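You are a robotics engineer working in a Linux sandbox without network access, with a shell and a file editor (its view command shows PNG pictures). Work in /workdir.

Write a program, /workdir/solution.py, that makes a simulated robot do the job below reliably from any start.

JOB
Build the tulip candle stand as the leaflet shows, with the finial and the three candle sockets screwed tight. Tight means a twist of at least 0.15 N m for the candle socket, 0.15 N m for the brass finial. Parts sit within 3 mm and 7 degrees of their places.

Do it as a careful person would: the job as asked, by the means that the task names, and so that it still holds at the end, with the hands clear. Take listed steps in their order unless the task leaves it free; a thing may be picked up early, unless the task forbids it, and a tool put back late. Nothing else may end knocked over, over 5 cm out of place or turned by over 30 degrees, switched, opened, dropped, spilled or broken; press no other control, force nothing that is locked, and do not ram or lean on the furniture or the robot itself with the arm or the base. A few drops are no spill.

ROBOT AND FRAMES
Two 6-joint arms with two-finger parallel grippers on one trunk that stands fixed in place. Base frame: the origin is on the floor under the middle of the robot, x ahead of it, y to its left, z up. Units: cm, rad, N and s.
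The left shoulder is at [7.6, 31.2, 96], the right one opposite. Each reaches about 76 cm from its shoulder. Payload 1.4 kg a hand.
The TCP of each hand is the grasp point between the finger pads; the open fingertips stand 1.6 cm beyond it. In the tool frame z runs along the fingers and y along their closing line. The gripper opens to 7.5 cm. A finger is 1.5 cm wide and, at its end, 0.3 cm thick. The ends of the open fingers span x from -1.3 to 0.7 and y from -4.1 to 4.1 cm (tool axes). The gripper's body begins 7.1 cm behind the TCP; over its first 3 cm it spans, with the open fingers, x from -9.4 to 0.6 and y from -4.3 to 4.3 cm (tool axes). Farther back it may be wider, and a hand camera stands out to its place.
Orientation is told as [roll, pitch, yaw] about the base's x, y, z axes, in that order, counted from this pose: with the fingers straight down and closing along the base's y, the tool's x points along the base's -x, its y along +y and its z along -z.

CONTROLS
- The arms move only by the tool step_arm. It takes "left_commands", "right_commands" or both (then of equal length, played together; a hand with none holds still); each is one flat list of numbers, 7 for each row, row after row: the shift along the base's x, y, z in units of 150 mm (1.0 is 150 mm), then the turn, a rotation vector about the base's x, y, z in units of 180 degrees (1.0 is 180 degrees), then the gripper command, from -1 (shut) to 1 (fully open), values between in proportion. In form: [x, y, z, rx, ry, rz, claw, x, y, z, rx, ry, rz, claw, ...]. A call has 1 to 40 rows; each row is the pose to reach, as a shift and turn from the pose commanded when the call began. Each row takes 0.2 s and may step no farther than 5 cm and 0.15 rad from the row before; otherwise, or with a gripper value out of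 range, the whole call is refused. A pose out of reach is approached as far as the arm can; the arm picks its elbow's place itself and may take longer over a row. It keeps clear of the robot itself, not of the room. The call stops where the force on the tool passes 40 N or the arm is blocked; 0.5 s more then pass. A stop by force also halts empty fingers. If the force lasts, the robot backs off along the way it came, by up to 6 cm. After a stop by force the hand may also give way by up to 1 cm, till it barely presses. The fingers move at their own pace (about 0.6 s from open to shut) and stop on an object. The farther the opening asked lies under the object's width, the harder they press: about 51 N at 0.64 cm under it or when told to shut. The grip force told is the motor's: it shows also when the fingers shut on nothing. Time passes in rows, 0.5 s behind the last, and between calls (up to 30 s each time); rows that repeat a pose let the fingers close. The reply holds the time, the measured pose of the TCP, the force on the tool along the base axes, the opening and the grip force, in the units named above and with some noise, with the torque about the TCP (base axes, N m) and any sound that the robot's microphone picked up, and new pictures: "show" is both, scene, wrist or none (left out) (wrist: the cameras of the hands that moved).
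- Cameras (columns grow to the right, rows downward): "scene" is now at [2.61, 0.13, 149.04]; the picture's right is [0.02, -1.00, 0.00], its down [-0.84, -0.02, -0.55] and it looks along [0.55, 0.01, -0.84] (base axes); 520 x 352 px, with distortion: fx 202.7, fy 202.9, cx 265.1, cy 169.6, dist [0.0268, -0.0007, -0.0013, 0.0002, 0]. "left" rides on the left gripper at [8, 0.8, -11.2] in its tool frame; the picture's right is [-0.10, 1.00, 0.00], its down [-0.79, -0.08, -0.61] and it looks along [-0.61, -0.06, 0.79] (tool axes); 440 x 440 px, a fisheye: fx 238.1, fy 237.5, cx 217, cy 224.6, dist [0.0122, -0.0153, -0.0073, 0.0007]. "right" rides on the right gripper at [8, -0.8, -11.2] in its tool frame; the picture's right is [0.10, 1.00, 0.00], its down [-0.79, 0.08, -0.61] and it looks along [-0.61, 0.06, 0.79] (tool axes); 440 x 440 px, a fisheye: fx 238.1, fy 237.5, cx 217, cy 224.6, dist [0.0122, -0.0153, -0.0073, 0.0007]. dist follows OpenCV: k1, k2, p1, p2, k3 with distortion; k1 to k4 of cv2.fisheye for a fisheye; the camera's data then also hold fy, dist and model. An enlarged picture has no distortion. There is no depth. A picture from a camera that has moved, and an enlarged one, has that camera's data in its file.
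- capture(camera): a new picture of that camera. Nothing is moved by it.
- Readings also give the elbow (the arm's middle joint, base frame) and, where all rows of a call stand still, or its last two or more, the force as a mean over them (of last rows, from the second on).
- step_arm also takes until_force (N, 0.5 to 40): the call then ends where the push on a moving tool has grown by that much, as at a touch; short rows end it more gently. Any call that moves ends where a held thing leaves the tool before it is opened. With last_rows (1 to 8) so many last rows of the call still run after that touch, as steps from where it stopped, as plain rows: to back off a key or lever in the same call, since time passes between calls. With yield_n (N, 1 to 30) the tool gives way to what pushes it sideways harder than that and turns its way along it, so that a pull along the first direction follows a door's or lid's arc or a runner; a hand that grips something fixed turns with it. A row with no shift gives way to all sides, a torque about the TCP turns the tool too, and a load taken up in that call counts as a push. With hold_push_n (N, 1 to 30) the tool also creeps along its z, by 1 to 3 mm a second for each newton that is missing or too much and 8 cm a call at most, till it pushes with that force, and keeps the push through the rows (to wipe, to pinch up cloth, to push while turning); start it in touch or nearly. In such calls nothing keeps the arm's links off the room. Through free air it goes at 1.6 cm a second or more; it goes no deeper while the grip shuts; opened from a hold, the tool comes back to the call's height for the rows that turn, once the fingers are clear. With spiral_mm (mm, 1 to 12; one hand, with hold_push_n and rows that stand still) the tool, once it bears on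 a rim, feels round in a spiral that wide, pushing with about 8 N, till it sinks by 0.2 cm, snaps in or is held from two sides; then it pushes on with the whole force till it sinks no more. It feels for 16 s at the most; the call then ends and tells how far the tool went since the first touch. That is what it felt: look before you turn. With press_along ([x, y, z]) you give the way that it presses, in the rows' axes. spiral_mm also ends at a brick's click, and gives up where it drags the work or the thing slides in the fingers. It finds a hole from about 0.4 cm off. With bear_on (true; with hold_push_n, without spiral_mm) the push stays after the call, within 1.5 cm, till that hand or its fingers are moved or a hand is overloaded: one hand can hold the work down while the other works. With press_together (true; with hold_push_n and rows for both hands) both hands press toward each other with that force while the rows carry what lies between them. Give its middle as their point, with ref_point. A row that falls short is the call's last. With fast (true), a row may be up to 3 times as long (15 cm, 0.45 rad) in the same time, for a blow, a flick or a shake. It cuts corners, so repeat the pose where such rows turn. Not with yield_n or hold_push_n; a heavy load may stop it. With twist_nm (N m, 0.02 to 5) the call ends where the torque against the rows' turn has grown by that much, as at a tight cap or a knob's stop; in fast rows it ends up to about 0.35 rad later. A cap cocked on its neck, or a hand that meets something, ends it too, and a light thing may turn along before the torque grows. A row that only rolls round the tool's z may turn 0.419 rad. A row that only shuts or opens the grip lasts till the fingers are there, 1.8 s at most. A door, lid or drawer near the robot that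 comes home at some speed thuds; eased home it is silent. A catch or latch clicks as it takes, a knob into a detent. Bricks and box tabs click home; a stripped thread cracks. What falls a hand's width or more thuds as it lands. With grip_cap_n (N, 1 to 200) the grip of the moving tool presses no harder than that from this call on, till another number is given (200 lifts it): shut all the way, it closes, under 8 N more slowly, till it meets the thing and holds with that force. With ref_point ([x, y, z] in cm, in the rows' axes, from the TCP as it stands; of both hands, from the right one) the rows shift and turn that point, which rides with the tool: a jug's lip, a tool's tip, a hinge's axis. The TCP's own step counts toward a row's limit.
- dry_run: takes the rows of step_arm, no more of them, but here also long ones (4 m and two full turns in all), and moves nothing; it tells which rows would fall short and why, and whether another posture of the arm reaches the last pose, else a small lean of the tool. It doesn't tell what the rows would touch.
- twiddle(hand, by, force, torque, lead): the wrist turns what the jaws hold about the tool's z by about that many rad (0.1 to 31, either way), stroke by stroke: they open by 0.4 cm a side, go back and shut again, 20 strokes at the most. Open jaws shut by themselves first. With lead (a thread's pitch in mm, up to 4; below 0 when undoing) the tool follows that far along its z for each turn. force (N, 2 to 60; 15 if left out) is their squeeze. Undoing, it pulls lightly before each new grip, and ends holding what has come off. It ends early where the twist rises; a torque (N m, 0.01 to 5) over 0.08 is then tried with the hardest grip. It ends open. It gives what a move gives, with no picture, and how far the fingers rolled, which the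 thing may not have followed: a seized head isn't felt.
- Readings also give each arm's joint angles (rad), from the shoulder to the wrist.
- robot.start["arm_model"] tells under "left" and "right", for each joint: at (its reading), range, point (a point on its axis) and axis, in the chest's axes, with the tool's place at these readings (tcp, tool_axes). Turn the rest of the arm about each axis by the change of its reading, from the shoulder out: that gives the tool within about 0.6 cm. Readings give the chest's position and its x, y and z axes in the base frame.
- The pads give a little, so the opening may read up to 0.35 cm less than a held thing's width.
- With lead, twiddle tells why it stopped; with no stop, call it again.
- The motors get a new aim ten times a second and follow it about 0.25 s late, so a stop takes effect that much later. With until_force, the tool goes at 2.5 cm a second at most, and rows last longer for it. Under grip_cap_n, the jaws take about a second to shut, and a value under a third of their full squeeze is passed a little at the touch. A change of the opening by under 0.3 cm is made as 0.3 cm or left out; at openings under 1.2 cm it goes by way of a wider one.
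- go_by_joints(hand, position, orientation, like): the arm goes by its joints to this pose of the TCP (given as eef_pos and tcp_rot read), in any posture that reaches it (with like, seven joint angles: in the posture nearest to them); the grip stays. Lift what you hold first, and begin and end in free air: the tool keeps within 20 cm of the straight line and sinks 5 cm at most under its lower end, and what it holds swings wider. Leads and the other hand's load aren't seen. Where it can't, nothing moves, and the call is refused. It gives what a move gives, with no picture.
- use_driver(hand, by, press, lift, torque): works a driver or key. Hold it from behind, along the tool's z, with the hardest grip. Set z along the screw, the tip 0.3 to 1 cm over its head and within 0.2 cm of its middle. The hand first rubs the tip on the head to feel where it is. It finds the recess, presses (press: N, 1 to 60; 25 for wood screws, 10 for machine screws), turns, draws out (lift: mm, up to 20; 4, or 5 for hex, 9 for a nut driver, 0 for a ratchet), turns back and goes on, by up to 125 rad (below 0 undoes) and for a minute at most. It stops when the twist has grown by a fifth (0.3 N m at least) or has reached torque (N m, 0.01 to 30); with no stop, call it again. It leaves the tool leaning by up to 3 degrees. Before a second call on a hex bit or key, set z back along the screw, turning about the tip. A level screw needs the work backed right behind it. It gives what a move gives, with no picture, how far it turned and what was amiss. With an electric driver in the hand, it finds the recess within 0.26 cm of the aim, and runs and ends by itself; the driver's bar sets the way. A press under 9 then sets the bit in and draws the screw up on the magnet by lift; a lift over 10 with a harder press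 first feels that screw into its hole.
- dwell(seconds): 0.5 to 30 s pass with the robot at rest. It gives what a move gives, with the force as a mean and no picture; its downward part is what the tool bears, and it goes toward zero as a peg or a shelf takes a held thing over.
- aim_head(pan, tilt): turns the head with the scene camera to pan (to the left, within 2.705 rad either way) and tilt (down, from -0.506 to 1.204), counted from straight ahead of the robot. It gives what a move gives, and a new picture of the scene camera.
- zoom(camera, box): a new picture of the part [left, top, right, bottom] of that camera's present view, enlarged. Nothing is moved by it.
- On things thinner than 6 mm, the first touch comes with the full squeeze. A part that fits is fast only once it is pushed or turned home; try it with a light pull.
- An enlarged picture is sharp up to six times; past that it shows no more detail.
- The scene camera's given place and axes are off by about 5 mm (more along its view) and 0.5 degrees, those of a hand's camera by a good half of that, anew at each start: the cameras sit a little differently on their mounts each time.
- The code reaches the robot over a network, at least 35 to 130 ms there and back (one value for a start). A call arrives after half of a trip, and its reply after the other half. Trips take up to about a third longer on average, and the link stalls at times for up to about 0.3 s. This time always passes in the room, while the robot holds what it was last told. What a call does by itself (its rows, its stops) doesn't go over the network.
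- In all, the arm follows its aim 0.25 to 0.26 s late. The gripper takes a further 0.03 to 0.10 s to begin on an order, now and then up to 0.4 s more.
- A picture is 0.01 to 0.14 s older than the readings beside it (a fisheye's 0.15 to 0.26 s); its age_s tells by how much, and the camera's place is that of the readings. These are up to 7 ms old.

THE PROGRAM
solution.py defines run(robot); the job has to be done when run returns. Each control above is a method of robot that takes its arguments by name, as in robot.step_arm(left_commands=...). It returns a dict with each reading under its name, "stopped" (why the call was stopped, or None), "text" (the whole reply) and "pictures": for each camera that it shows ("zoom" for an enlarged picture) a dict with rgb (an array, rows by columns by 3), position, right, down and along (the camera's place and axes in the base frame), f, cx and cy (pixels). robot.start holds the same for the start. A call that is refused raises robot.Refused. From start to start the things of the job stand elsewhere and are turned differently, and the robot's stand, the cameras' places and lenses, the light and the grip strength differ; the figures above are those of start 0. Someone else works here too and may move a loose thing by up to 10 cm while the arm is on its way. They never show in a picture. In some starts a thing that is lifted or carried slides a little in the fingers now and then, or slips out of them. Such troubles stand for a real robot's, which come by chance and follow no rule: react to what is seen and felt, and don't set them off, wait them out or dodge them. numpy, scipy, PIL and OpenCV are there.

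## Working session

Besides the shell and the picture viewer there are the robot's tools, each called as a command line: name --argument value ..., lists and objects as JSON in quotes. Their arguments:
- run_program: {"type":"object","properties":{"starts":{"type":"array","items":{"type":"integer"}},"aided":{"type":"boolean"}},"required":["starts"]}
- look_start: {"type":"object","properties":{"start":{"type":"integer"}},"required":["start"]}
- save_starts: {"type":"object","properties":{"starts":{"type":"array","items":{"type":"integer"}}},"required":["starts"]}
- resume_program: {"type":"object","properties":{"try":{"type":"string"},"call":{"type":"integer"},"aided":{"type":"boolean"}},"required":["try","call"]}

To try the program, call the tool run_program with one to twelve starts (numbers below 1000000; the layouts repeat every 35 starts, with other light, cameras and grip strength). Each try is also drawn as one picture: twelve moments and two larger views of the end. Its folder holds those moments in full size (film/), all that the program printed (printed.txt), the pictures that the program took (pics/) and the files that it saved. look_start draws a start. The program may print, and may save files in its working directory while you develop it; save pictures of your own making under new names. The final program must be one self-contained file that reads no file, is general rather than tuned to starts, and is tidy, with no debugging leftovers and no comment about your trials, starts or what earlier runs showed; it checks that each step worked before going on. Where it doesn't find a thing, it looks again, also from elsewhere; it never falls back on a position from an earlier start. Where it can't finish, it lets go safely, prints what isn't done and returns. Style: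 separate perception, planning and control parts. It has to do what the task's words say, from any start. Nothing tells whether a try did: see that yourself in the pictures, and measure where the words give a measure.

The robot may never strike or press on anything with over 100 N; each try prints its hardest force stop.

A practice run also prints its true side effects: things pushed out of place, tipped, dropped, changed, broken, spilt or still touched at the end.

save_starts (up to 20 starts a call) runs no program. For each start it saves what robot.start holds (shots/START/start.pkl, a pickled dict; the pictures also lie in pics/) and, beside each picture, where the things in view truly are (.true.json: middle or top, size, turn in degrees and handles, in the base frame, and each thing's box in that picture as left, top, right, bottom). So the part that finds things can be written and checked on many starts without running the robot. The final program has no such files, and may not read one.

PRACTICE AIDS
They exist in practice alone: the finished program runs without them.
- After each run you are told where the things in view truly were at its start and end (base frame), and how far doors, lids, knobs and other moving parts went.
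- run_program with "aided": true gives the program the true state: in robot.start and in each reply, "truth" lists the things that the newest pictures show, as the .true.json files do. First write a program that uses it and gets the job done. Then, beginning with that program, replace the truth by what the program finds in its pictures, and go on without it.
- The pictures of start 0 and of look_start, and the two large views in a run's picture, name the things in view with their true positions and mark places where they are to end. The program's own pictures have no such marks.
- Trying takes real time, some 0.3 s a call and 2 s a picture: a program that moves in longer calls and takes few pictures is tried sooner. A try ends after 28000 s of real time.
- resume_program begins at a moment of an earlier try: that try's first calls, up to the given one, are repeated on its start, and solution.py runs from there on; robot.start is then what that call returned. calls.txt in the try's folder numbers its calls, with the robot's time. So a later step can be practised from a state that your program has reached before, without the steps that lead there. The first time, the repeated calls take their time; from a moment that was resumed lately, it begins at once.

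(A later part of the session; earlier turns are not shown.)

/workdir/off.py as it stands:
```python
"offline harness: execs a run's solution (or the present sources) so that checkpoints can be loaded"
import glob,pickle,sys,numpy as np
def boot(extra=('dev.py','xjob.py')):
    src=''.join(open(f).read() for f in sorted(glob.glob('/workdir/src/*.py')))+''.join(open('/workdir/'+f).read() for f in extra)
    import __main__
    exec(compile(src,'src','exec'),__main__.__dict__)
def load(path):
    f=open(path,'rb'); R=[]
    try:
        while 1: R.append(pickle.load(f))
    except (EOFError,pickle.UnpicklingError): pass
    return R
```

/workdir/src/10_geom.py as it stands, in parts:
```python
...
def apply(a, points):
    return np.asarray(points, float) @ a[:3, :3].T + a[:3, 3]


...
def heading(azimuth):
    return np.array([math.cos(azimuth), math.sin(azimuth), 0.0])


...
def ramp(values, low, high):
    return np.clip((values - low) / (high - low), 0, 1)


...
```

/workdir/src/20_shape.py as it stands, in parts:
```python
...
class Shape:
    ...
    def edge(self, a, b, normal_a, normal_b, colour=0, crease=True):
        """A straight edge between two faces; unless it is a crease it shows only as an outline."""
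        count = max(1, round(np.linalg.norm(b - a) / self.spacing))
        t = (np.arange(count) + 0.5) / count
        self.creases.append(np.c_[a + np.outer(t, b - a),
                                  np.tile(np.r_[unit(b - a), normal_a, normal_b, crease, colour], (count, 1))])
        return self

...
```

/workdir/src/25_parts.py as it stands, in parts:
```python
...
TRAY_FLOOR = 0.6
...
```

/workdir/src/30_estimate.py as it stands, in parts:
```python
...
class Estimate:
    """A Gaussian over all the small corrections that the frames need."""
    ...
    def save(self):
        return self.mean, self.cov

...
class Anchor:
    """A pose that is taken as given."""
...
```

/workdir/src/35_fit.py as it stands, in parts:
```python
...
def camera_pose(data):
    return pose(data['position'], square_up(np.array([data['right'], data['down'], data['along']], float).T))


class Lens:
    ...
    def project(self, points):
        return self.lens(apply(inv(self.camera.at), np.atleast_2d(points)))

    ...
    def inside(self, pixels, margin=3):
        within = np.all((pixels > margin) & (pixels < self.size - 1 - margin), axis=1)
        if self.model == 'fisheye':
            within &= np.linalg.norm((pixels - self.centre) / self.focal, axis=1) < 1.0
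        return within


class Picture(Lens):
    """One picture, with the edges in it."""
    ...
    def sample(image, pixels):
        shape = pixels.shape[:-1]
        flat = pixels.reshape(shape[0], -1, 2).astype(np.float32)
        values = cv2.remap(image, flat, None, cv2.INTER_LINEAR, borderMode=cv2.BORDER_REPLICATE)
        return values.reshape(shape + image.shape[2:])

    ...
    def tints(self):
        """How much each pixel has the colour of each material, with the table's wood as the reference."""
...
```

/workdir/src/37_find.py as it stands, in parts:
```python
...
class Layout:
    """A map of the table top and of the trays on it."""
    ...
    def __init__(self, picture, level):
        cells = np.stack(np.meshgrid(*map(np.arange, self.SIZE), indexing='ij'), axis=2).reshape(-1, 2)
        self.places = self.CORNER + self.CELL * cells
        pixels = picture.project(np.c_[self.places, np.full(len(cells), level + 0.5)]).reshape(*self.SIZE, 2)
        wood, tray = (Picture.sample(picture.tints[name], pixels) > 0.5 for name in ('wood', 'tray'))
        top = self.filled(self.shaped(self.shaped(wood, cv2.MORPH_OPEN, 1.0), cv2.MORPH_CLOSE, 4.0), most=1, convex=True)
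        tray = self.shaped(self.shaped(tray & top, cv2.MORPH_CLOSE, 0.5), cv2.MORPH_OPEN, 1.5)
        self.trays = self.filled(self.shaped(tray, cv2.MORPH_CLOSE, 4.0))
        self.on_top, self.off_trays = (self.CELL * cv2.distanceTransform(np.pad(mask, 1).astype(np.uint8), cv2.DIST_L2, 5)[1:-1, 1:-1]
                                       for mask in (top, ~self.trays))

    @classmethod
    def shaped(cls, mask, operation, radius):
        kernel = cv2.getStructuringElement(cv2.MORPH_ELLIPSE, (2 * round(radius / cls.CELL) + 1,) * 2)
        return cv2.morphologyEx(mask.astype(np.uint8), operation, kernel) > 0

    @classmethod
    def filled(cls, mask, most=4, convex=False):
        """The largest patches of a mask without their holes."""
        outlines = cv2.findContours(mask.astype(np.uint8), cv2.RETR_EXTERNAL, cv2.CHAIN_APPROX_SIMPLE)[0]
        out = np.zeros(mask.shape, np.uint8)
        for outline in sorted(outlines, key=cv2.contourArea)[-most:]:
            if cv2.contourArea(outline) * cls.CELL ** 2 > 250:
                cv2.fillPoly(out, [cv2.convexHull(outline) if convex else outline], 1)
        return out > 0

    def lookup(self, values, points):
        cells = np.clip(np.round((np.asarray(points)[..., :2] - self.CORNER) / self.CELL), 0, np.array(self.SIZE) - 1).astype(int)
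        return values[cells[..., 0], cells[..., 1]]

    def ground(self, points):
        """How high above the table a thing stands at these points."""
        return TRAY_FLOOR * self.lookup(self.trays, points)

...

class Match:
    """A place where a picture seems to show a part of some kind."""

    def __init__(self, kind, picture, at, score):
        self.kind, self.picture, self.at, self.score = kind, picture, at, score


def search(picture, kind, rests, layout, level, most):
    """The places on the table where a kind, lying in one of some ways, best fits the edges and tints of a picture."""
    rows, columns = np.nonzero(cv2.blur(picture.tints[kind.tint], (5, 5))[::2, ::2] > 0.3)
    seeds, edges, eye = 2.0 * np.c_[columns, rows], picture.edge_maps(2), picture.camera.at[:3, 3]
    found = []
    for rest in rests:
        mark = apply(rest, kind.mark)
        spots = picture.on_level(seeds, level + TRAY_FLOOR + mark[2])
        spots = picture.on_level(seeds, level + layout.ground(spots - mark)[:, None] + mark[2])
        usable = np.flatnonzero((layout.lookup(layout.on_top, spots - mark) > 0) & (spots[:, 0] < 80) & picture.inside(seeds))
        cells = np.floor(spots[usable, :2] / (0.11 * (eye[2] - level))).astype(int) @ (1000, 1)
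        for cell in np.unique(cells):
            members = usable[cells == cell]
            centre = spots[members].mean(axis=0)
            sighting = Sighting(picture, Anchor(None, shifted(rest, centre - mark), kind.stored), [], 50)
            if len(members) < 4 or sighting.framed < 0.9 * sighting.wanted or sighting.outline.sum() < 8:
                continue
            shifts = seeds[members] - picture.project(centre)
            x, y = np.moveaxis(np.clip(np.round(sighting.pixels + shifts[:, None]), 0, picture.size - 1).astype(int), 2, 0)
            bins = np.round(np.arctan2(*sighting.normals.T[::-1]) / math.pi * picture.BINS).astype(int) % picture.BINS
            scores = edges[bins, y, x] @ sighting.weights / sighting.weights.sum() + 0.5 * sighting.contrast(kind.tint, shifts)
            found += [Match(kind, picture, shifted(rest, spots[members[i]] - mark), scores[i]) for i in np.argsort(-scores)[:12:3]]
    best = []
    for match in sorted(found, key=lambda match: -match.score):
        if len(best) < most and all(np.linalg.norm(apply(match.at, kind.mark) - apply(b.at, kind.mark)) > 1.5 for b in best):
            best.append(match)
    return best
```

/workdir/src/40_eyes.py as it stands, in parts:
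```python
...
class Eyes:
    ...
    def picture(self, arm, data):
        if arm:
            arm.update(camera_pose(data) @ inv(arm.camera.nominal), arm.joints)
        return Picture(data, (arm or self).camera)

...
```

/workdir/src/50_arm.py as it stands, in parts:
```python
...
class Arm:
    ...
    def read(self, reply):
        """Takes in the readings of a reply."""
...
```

View /workdir/v/a.png

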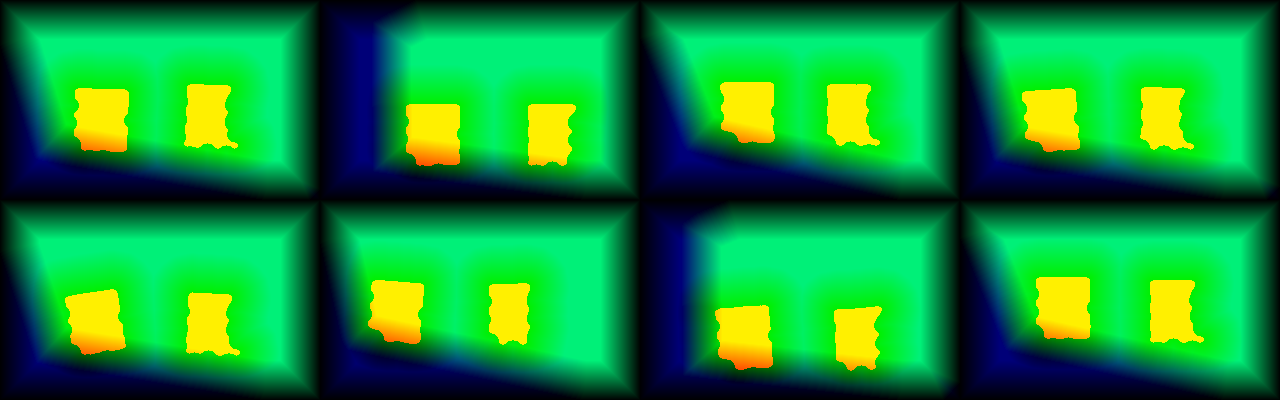

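```bash
cd /workdir && python - <<'E'
p='src/37_find.py'; s=open(p).read()
a=s.index("        wood, tray = (Picture"); b=s.index("    @classmethod\n    def shaped")
s=s[:a]+'''        wood, tray, ruby = (Picture.sample(picture.tints[name], pixels) > 0.5 for name in ('wood', 'tray', 'ruby'))
        top = self.filled(self.shaped(self.shaped(wood | tray, cv2.MORPH_CLOSE, 0.5), cv2.MORPH_OPEN, 2.5), most=1)
        inland = self.filled(self.shaped(self.shaped(wood, cv2.MORPH_OPEN, 0.5) & top, cv2.MORPH_CLOSE, 18), most=1)
        tray = self.shaped(self.shaped((tray | ruby) & top & inland, cv2.MORPH_CLOSE, 1.0), cv2.MORPH_OPEN, 1.5)
        trays = self.filled(tray, most=3, convex=True)
        self.on_top, self.on_tray = self.depth(top), self.depth(trays) - self.depth(~trays)

    @classmethod
    def depth(cls, mask):
        """How far each cell lies within a mask."""
        return cls.CELL * cv2.distanceTransform(np.pad(mask, 1).astype(np.uint8), cv2.DIST_L2, 5)[1:-1, 1:-1]

'''+s[b:]
s=s.replace("most=4, convex=False","most, convex=False")
a=s.index("        return TRAY_FLOOR * self.lookup"); b=s.index("class Match")
s=s[:a]+'''        return TRAY_FLOOR * ramp(self.lookup(self.on_tray, points), -1.0, 1.0)

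    def room(self, points):
        """How far these points are from the trays and from the table's edge."""
        return np.minimum(-self.lookup(self.on_tray, points), self.lookup(self.on_top, points) + 1.0)

    def middle(self):
        """The middle of the place where the work is laid out."""
        trays = self.places[(self.on_tray.ravel() > 0) & (self.places[:, 0] < 75)]
        return np.mean(np.percentile(trays, (5, 95), axis=0), axis=0) if len(trays) else np.array([47.0, 0.0])


'''+s[b:]
s=s.replace('''def search(picture, kind, rests, layout, level, most):
    """The places on the table where a kind, lying in one of some ways, best fits the edges and tints of a picture."""
    rows, columns = np.nonzero(cv2.blur(picture.tints[kind.tint], (5, 5))[::2, ::2] > 0.3)
''','''def uncovered(picture, parts):
    """The pixels that none of these parts takes up."""
    mask = np.ones(picture.size[::-1], np.uint8)
    rim = np.array([heading(k * math.pi / 6) for k in range(12)])
    for part in parts:
        for x, y, radius, low, high in part.kind.bulk:
            corners = np.vstack([(x, y, z) + (radius + 0.25) * rim for z in (low, high + 0.25)])
            pixels = picture.project(apply(part.at, corners))
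            if picture.inside(pixels, -100).all():
                cv2.fillConvexPoly(mask, cv2.convexHull(np.round(pixels).astype(np.int32)), 0)
    return mask


def search(picture, kind, rests, layout, level, known):
    """The places on the table where a kind, lying in one of some ways, best fits the edges and tints of a picture."""
    tint = cv2.blur(picture.tints[kind.tint], (5, 5)) * uncovered(picture, known)
    rows, columns = np.nonzero(tint[::2, ::2] > 0.3)
''')
a=s.index("    best = []\n")
s=s[:a]+"    return found\n"
s=s.replace('''    def __init__(self, kind, picture, at, score):
        self.kind, self.picture, self.at, self.score = kind, picture, at, score
''','''    def __init__(self, kind, at, score):
        self.kind, self.at, self.score = kind, at, score
        self.middle = apply(at, kind.middle)
''').replace("Match(kind, picture, ","Match(kind, ")
open(p,'w').write(s)
E
cat > a6.py <<'E'
from off import *; boot()
import os,time; os.chdir('/workdir/v')
maps=[]
for k in range(10):
    R=load('/workdir/runs/014_start%d/rec.pkl'%k); est=Estimate()
    P=lambda i:(lambda d:Picture(d,Anchor(est,camera_pose(d))))(list(R[i][2]['pictures'].values())[0])
    pic=P(3); lay=Layout(pic,74)
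    px=pic.project(np.c_[lay.places,np.full(len(lay.places),74.5)]).reshape(*lay.SIZE,2); im=Picture.sample(pic.rgb,px).copy()
    for m,c in ((lay.on_top>0,(0,255,0)),(lay.on_tray>0,(255,0,0)),(lay.room(lay.places).reshape(lay.SIZE)>8.3,(0,0,255))):
        cv2.drawContours(im,cv2.findContours(m.astype(np.uint8),cv2.RETR_LIST,cv2.CHAIN_APPROX_NONE)[0],-1,c,1)
    maps.append(cv2.resize(im[::-1,::-1],None,fx=1.5,fy=1.5)); print(k,lay.middle())
maps+=maps[:2]
Image.fromarray(np.vstack([np.hstack(maps[i:i+3]) for i in range(0,len(maps),3)])).save('a.png')
E
python a6.py
```

```text
0 [50. 29.]
1 [42.5 23. ]
2 [53.5 26. ]
3 [50.25  4.5 ]
4 [50.  34.5]
5 [48.53 32.  ]
6 [54.  41.6]
7 [41.5  27.75]
8 [55.25 -1.25]
9 [50.5  -0.75]
```

View /workdir/v/a.png

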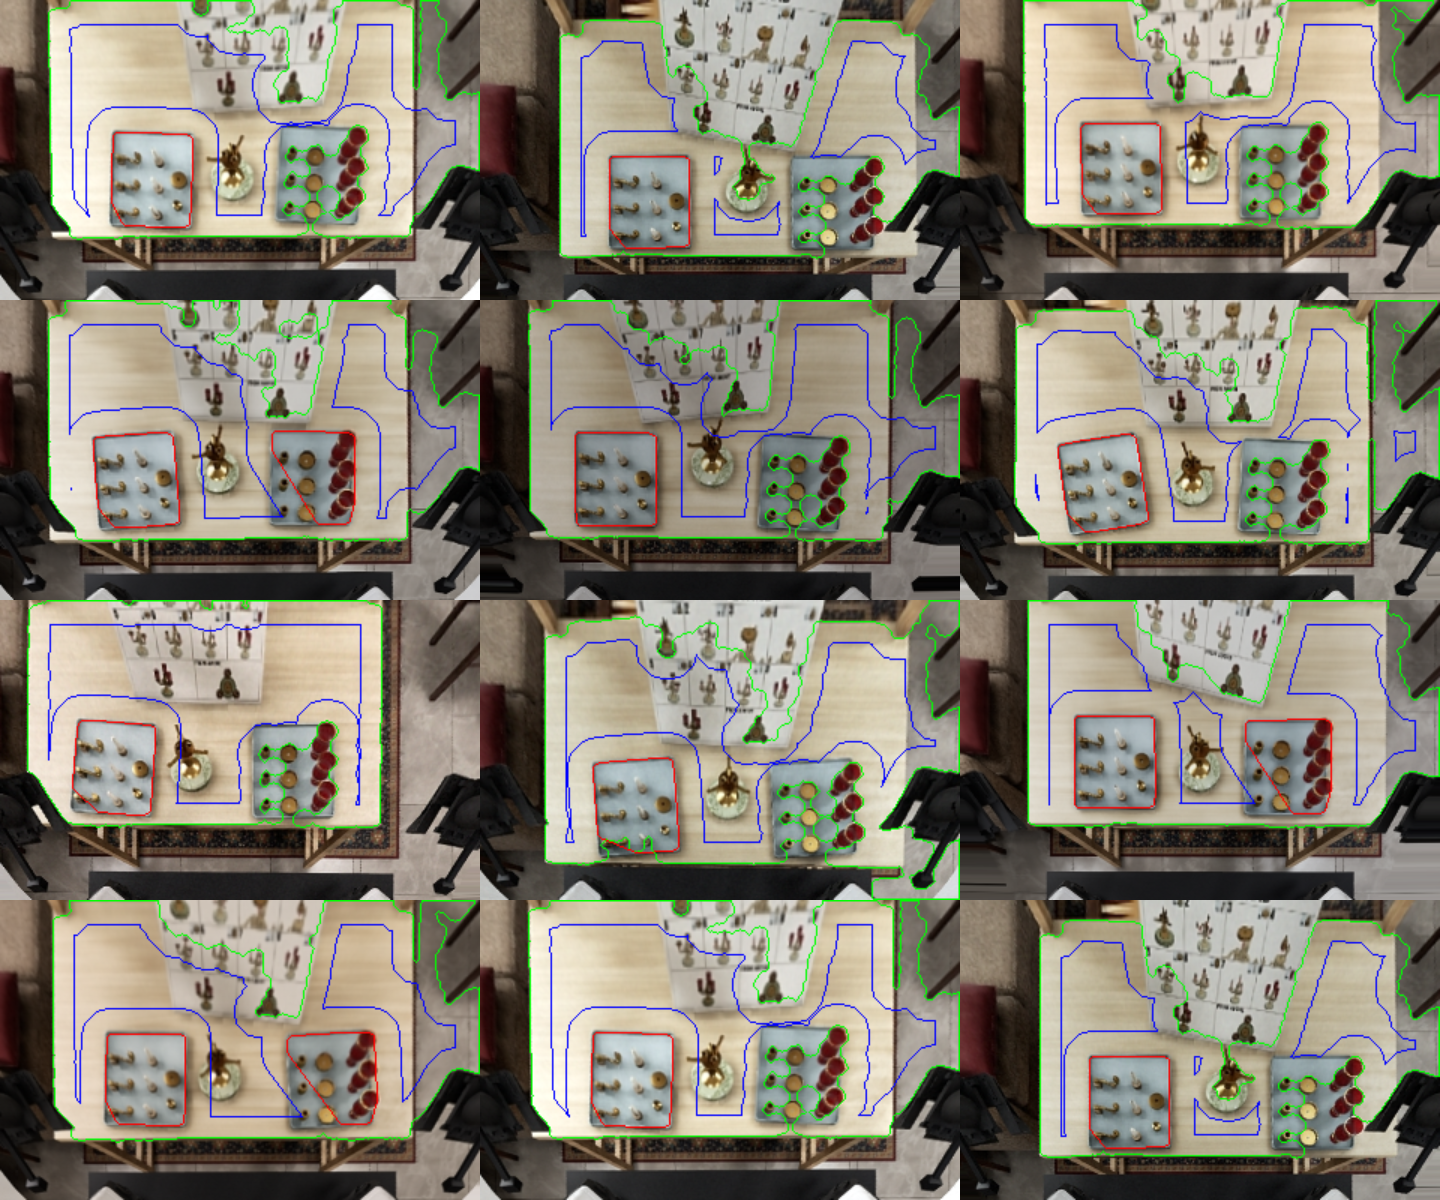

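```bash
cd /workdir; ls -la . src runs; wc -l src/*.py *.py
```

```text
.:
total 1224
drwxr-xr-x 10 agent agent   4096 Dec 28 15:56 .
drwxr-xr-x 22 root  root    4096 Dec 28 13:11 ..
drwxr-xr-x  2 agent agent   4096 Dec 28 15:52 __pycache__
-rw-r--r--  1 agent agent   1621 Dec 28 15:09 a1.py
-rw-r--r--  1 agent agent    495 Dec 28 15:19 a2.py
-rw-r--r--  1 agent agent    603 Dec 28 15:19 a3.py
-rw-r--r--  1 agent agent   1172 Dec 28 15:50 a4.py
-rw-r--r--  1 agent agent   1404 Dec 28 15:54 a5.py
-rw-r--r--  1 agent agent    855 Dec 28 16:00 a6.py
-rw-r--r--  1 agent agent   3348 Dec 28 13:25 base0.py
-rw-r--r--  1 agent agent   1149 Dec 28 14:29 c1.py
-rw-r--r--  1 agent agent   2323 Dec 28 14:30 c2.py
-rw-r--r--  1 agent agent 888627 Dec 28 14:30 calib.pkl
-rw-r--r--  1 agent agent    922 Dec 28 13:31 cams.pkl
-rw-r--r--  1 agent agent   4282 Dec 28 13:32 cams2.pkl
-rw-r--r--  1 agent agent   6445 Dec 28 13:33 cams3.pkl
-rw-r--r--  1 agent agent   4859 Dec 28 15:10 dev.py
-rw-r--r--  1 agent agent   1046 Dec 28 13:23 e1.py
-rw-r--r--  1 agent agent   1447 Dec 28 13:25 e2.py
-rw-r--r--  1 agent agent    804 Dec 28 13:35 e3.py
-rw-r--r--  1 agent agent   1148 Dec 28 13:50 e4.py
-rw-r--r--  1 agent agent   1983 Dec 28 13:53 e5.py
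-rw-r--r--  1 agent agent   1382 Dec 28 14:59 fr.py
-rw-r--r--  1 agent agent   2027 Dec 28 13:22 kin.py
-rw-r--r--  1 agent agent   1529 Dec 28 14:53 lib.py
-rw-r--r--  1 agent agent   1112 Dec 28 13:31 m1.py
-rw-r--r--  1 agent agent   2473 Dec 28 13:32 m2.py
-rw-r--r--  1 agent agent   3318 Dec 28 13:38 m3.py
-rwxr-xr-x  1 agent agent    186 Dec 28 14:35 mk.sh
-rw-r--r--  1 agent agent   6149 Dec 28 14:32 models.py
-rw-r--r--  1 agent agent    575 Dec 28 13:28 mont.py
-rw-r--r--  1 agent agent    538 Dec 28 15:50 off.py
drwxr-xr-x  3 agent agent   4096 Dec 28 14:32 old
-rw-r--r--  1 agent agent   3131 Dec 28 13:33 par.json
drwxr-xr-x  2 agent agent   4096 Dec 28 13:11 pics
drwxr-xr-x 35 agent agent   4096 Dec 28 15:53 runs
-rw-r--r--  1 agent agent   2662 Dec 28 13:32 shapefit.py
drwxr-xr-x 22 agent agent   4096 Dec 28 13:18 shots
-rw-r--r--  1 agent agent  88992 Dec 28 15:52 solution.py
drwxr-xr-x  2 agent agent   4096 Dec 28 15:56 src
drwxr-xr-x  3 agent agent   4096 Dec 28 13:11 start0
-rw-r--r--  1 agent agent    836 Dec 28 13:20 t1.py
-rw-r--r--  1 agent agent    645 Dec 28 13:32 t2.py
-rw-r--r--  1 agent agent   1112 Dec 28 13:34 t3.py
-rw-r--r--  1 agent agent   1054 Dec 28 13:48 t4.py
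-rw-r--r--  1 agent agent    791 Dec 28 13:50 t5.py
-rw-r--r--  1 agent agent    625 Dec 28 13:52 t6.py
-rw-r--r--  1 agent agent    764 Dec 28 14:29 t7.py
-rw-r--r--  1 agent agent    630 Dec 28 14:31 t8.py
-rw-r--r--  1 agent agent    589 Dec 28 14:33 t9.py
drwxr-xr-x  2 agent agent   4096 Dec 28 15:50 v
-rw-r--r--  1 agent agent    647 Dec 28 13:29 view.py
-rw-r--r--  1 agent agent   6303 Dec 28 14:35 x1.py
-rw-r--r--  1 agent agent   9602 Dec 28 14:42 x2.py
-rw-r--r--  1 agent agent   2472 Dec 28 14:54 x3.py
-rw-r--r--  1 agent agent   3144 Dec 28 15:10 x4.py
-rw-r--r--  1 agent agent    630 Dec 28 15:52 x5.py
-rw-r--r--  1 agent agent  13097 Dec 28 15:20 xjob.py

runs:
total 140
drwxr-xr-x 35 agent agent 4096 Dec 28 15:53 .
drwxr-xr-x 10 agent agent 4096 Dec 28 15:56 ..
drwxr-xr-x  4 agent agent 4096 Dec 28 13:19 002_start0
drwxr-xr-x  4 agent agent 4096 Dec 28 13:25 003_start0
drwxr-xr-x  4 agent agent 4096 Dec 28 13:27 004_start0
drwxr-xr-x  4 agent agent 4096 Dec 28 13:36 005_start0
drwxr-xr-x  4 agent agent 4096 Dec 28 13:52 006_start0
drwxr-xr-x  4 agent agent 4096 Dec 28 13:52 006_start3
drwxr-xr-x  4 agent agent 4096 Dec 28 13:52 006_start5
drwxr-xr-x  4 agent agent 4096 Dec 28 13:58 007_start0
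drwxr-xr-x  4 agent agent 4096 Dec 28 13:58 007_start12
drwxr-xr-x  4 agent agent 4096 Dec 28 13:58 007_start3
drwxr-xr-x  4 agent agent 4096 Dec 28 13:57 007_start5
drwxr-xr-x  4 agent agent 4096 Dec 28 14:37 008_start0
drwxr-xr-x  4 agent agent 4096 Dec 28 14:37 008_start5
drwxr-xr-x  4 agent agent 4096 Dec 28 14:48 009_start0
drwxr-xr-x  4 agent agent 4096 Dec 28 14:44 009_start2
drwxr-xr-x  4 agent agent 4096 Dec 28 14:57 010_start2
drwxr-xr-x  4 agent agent 4096 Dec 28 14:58 010_start7
drwxr-xr-x  4 agent agent 4096 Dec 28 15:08 011_start0
drwxr-xr-x  4 agent agent 4096 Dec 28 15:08 011_start2
drwxr-xr-x  4 agent agent 4096 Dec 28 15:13 012_start0
drwxr-xr-x  4 agent agent 4096 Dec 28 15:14 012_start2
drwxr-xr-x  4 agent agent 4096 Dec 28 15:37 013_start0
drwxr-xr-x  4 agent agent 4096 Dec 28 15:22 013_start2
drwxr-xr-x  4 agent agent 4096 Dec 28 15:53 014_start0
drwxr-xr-x  4 agent agent 4096 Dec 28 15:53 014_start1
drwxr-xr-x  4 agent agent 4096 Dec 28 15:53 014_start2
drwxr-xr-x  4 agent agent 4096 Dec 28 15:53 014_start3
drwxr-xr-x  4 agent agent 4096 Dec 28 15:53 014_start4
drwxr-xr-x  4 agent agent 4096 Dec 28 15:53 014_start5
drwxr-xr-x  4 agent agent 4096 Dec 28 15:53 014_start6
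drwxr-xr-x  4 agent agent 4096 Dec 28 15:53 014_start7
drwxr-xr-x  4 agent agent 4096 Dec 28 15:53 014_start8
drwxr-xr-x  4 agent agent 4096 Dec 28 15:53 014_start9

src:
total 104
drwxr-xr-x  2 agent agent  4096 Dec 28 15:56 .
drwxr-xr-x 10 agent agent  4096 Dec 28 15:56 ..
-rw-r--r--  1 agent agent  2835 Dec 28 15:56 10_geom.py
-rw-r--r--  1 agent agent  8210 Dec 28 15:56 20_shape.py
-rw-r--r--  1 agent agent  7367 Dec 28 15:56 25_parts.py
-rw-r--r--  1 agent agent  4210 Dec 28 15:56 30_estimate.py
-rw-r--r--  1 agent agent 17489 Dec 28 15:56 35_fit.py
-rw-r--r--  1 agent agent  5811 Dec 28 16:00 37_find.py
-rw-r--r--  1 agent agent  4052 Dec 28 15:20 40_eyes.py
-rw-r--r--  1 agent agent 15258 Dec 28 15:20 50_arm.py
-rw-r--r--  1 agent agent 13447 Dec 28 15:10 60_plan.py
   118 src/10_geom.py
   149 src/20_shape.py
   120 src/25_parts.py
   108 src/30_estimate.py
   330 src/35_fit.py
   104 src/37_find.py
    91 src/40_eyes.py
   316 src/50_arm.py
   250 src/60_plan.py
    26 a1.py
     8 a2.py
    14 a3.py
    21 a4.py
    19 a5.py
    13 a6.py
    60 base0.py
    20 c1.py
    35 c2.py
    86 dev.py
    21 e1.py
    23 e2.py
    18 e3.py
    22 e4.py
    35 e5.py
    24 fr.py
    46 kin.py
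    28 lib.py
    18 m1.py
    38 m2.py
    49 m3.py
    90 models.py
    14 mont.py
    12 off.py
    53 shapefit.py
  1756 solution.py
    17 t1.py
     9 t2.py
    20 t3.py
    22 t4.py
     8 t5.py
    12 t6.py
    14 t7.py
     9 t8.py
    10 t9.py
     9 view.py
    85 x1.py
   162 x2.py
    39 x3.py
    44 x4.py
    12 x5.py
   217 xjob.py
  4824 total
Pick: correct laterally at hover first, then go straight down, check force; fit neighbours too (013_start2 hit the cup by a diagonal move). off.py = offline harness (boot(), load()).
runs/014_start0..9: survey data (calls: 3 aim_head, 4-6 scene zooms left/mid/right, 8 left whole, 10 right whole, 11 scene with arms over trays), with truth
```

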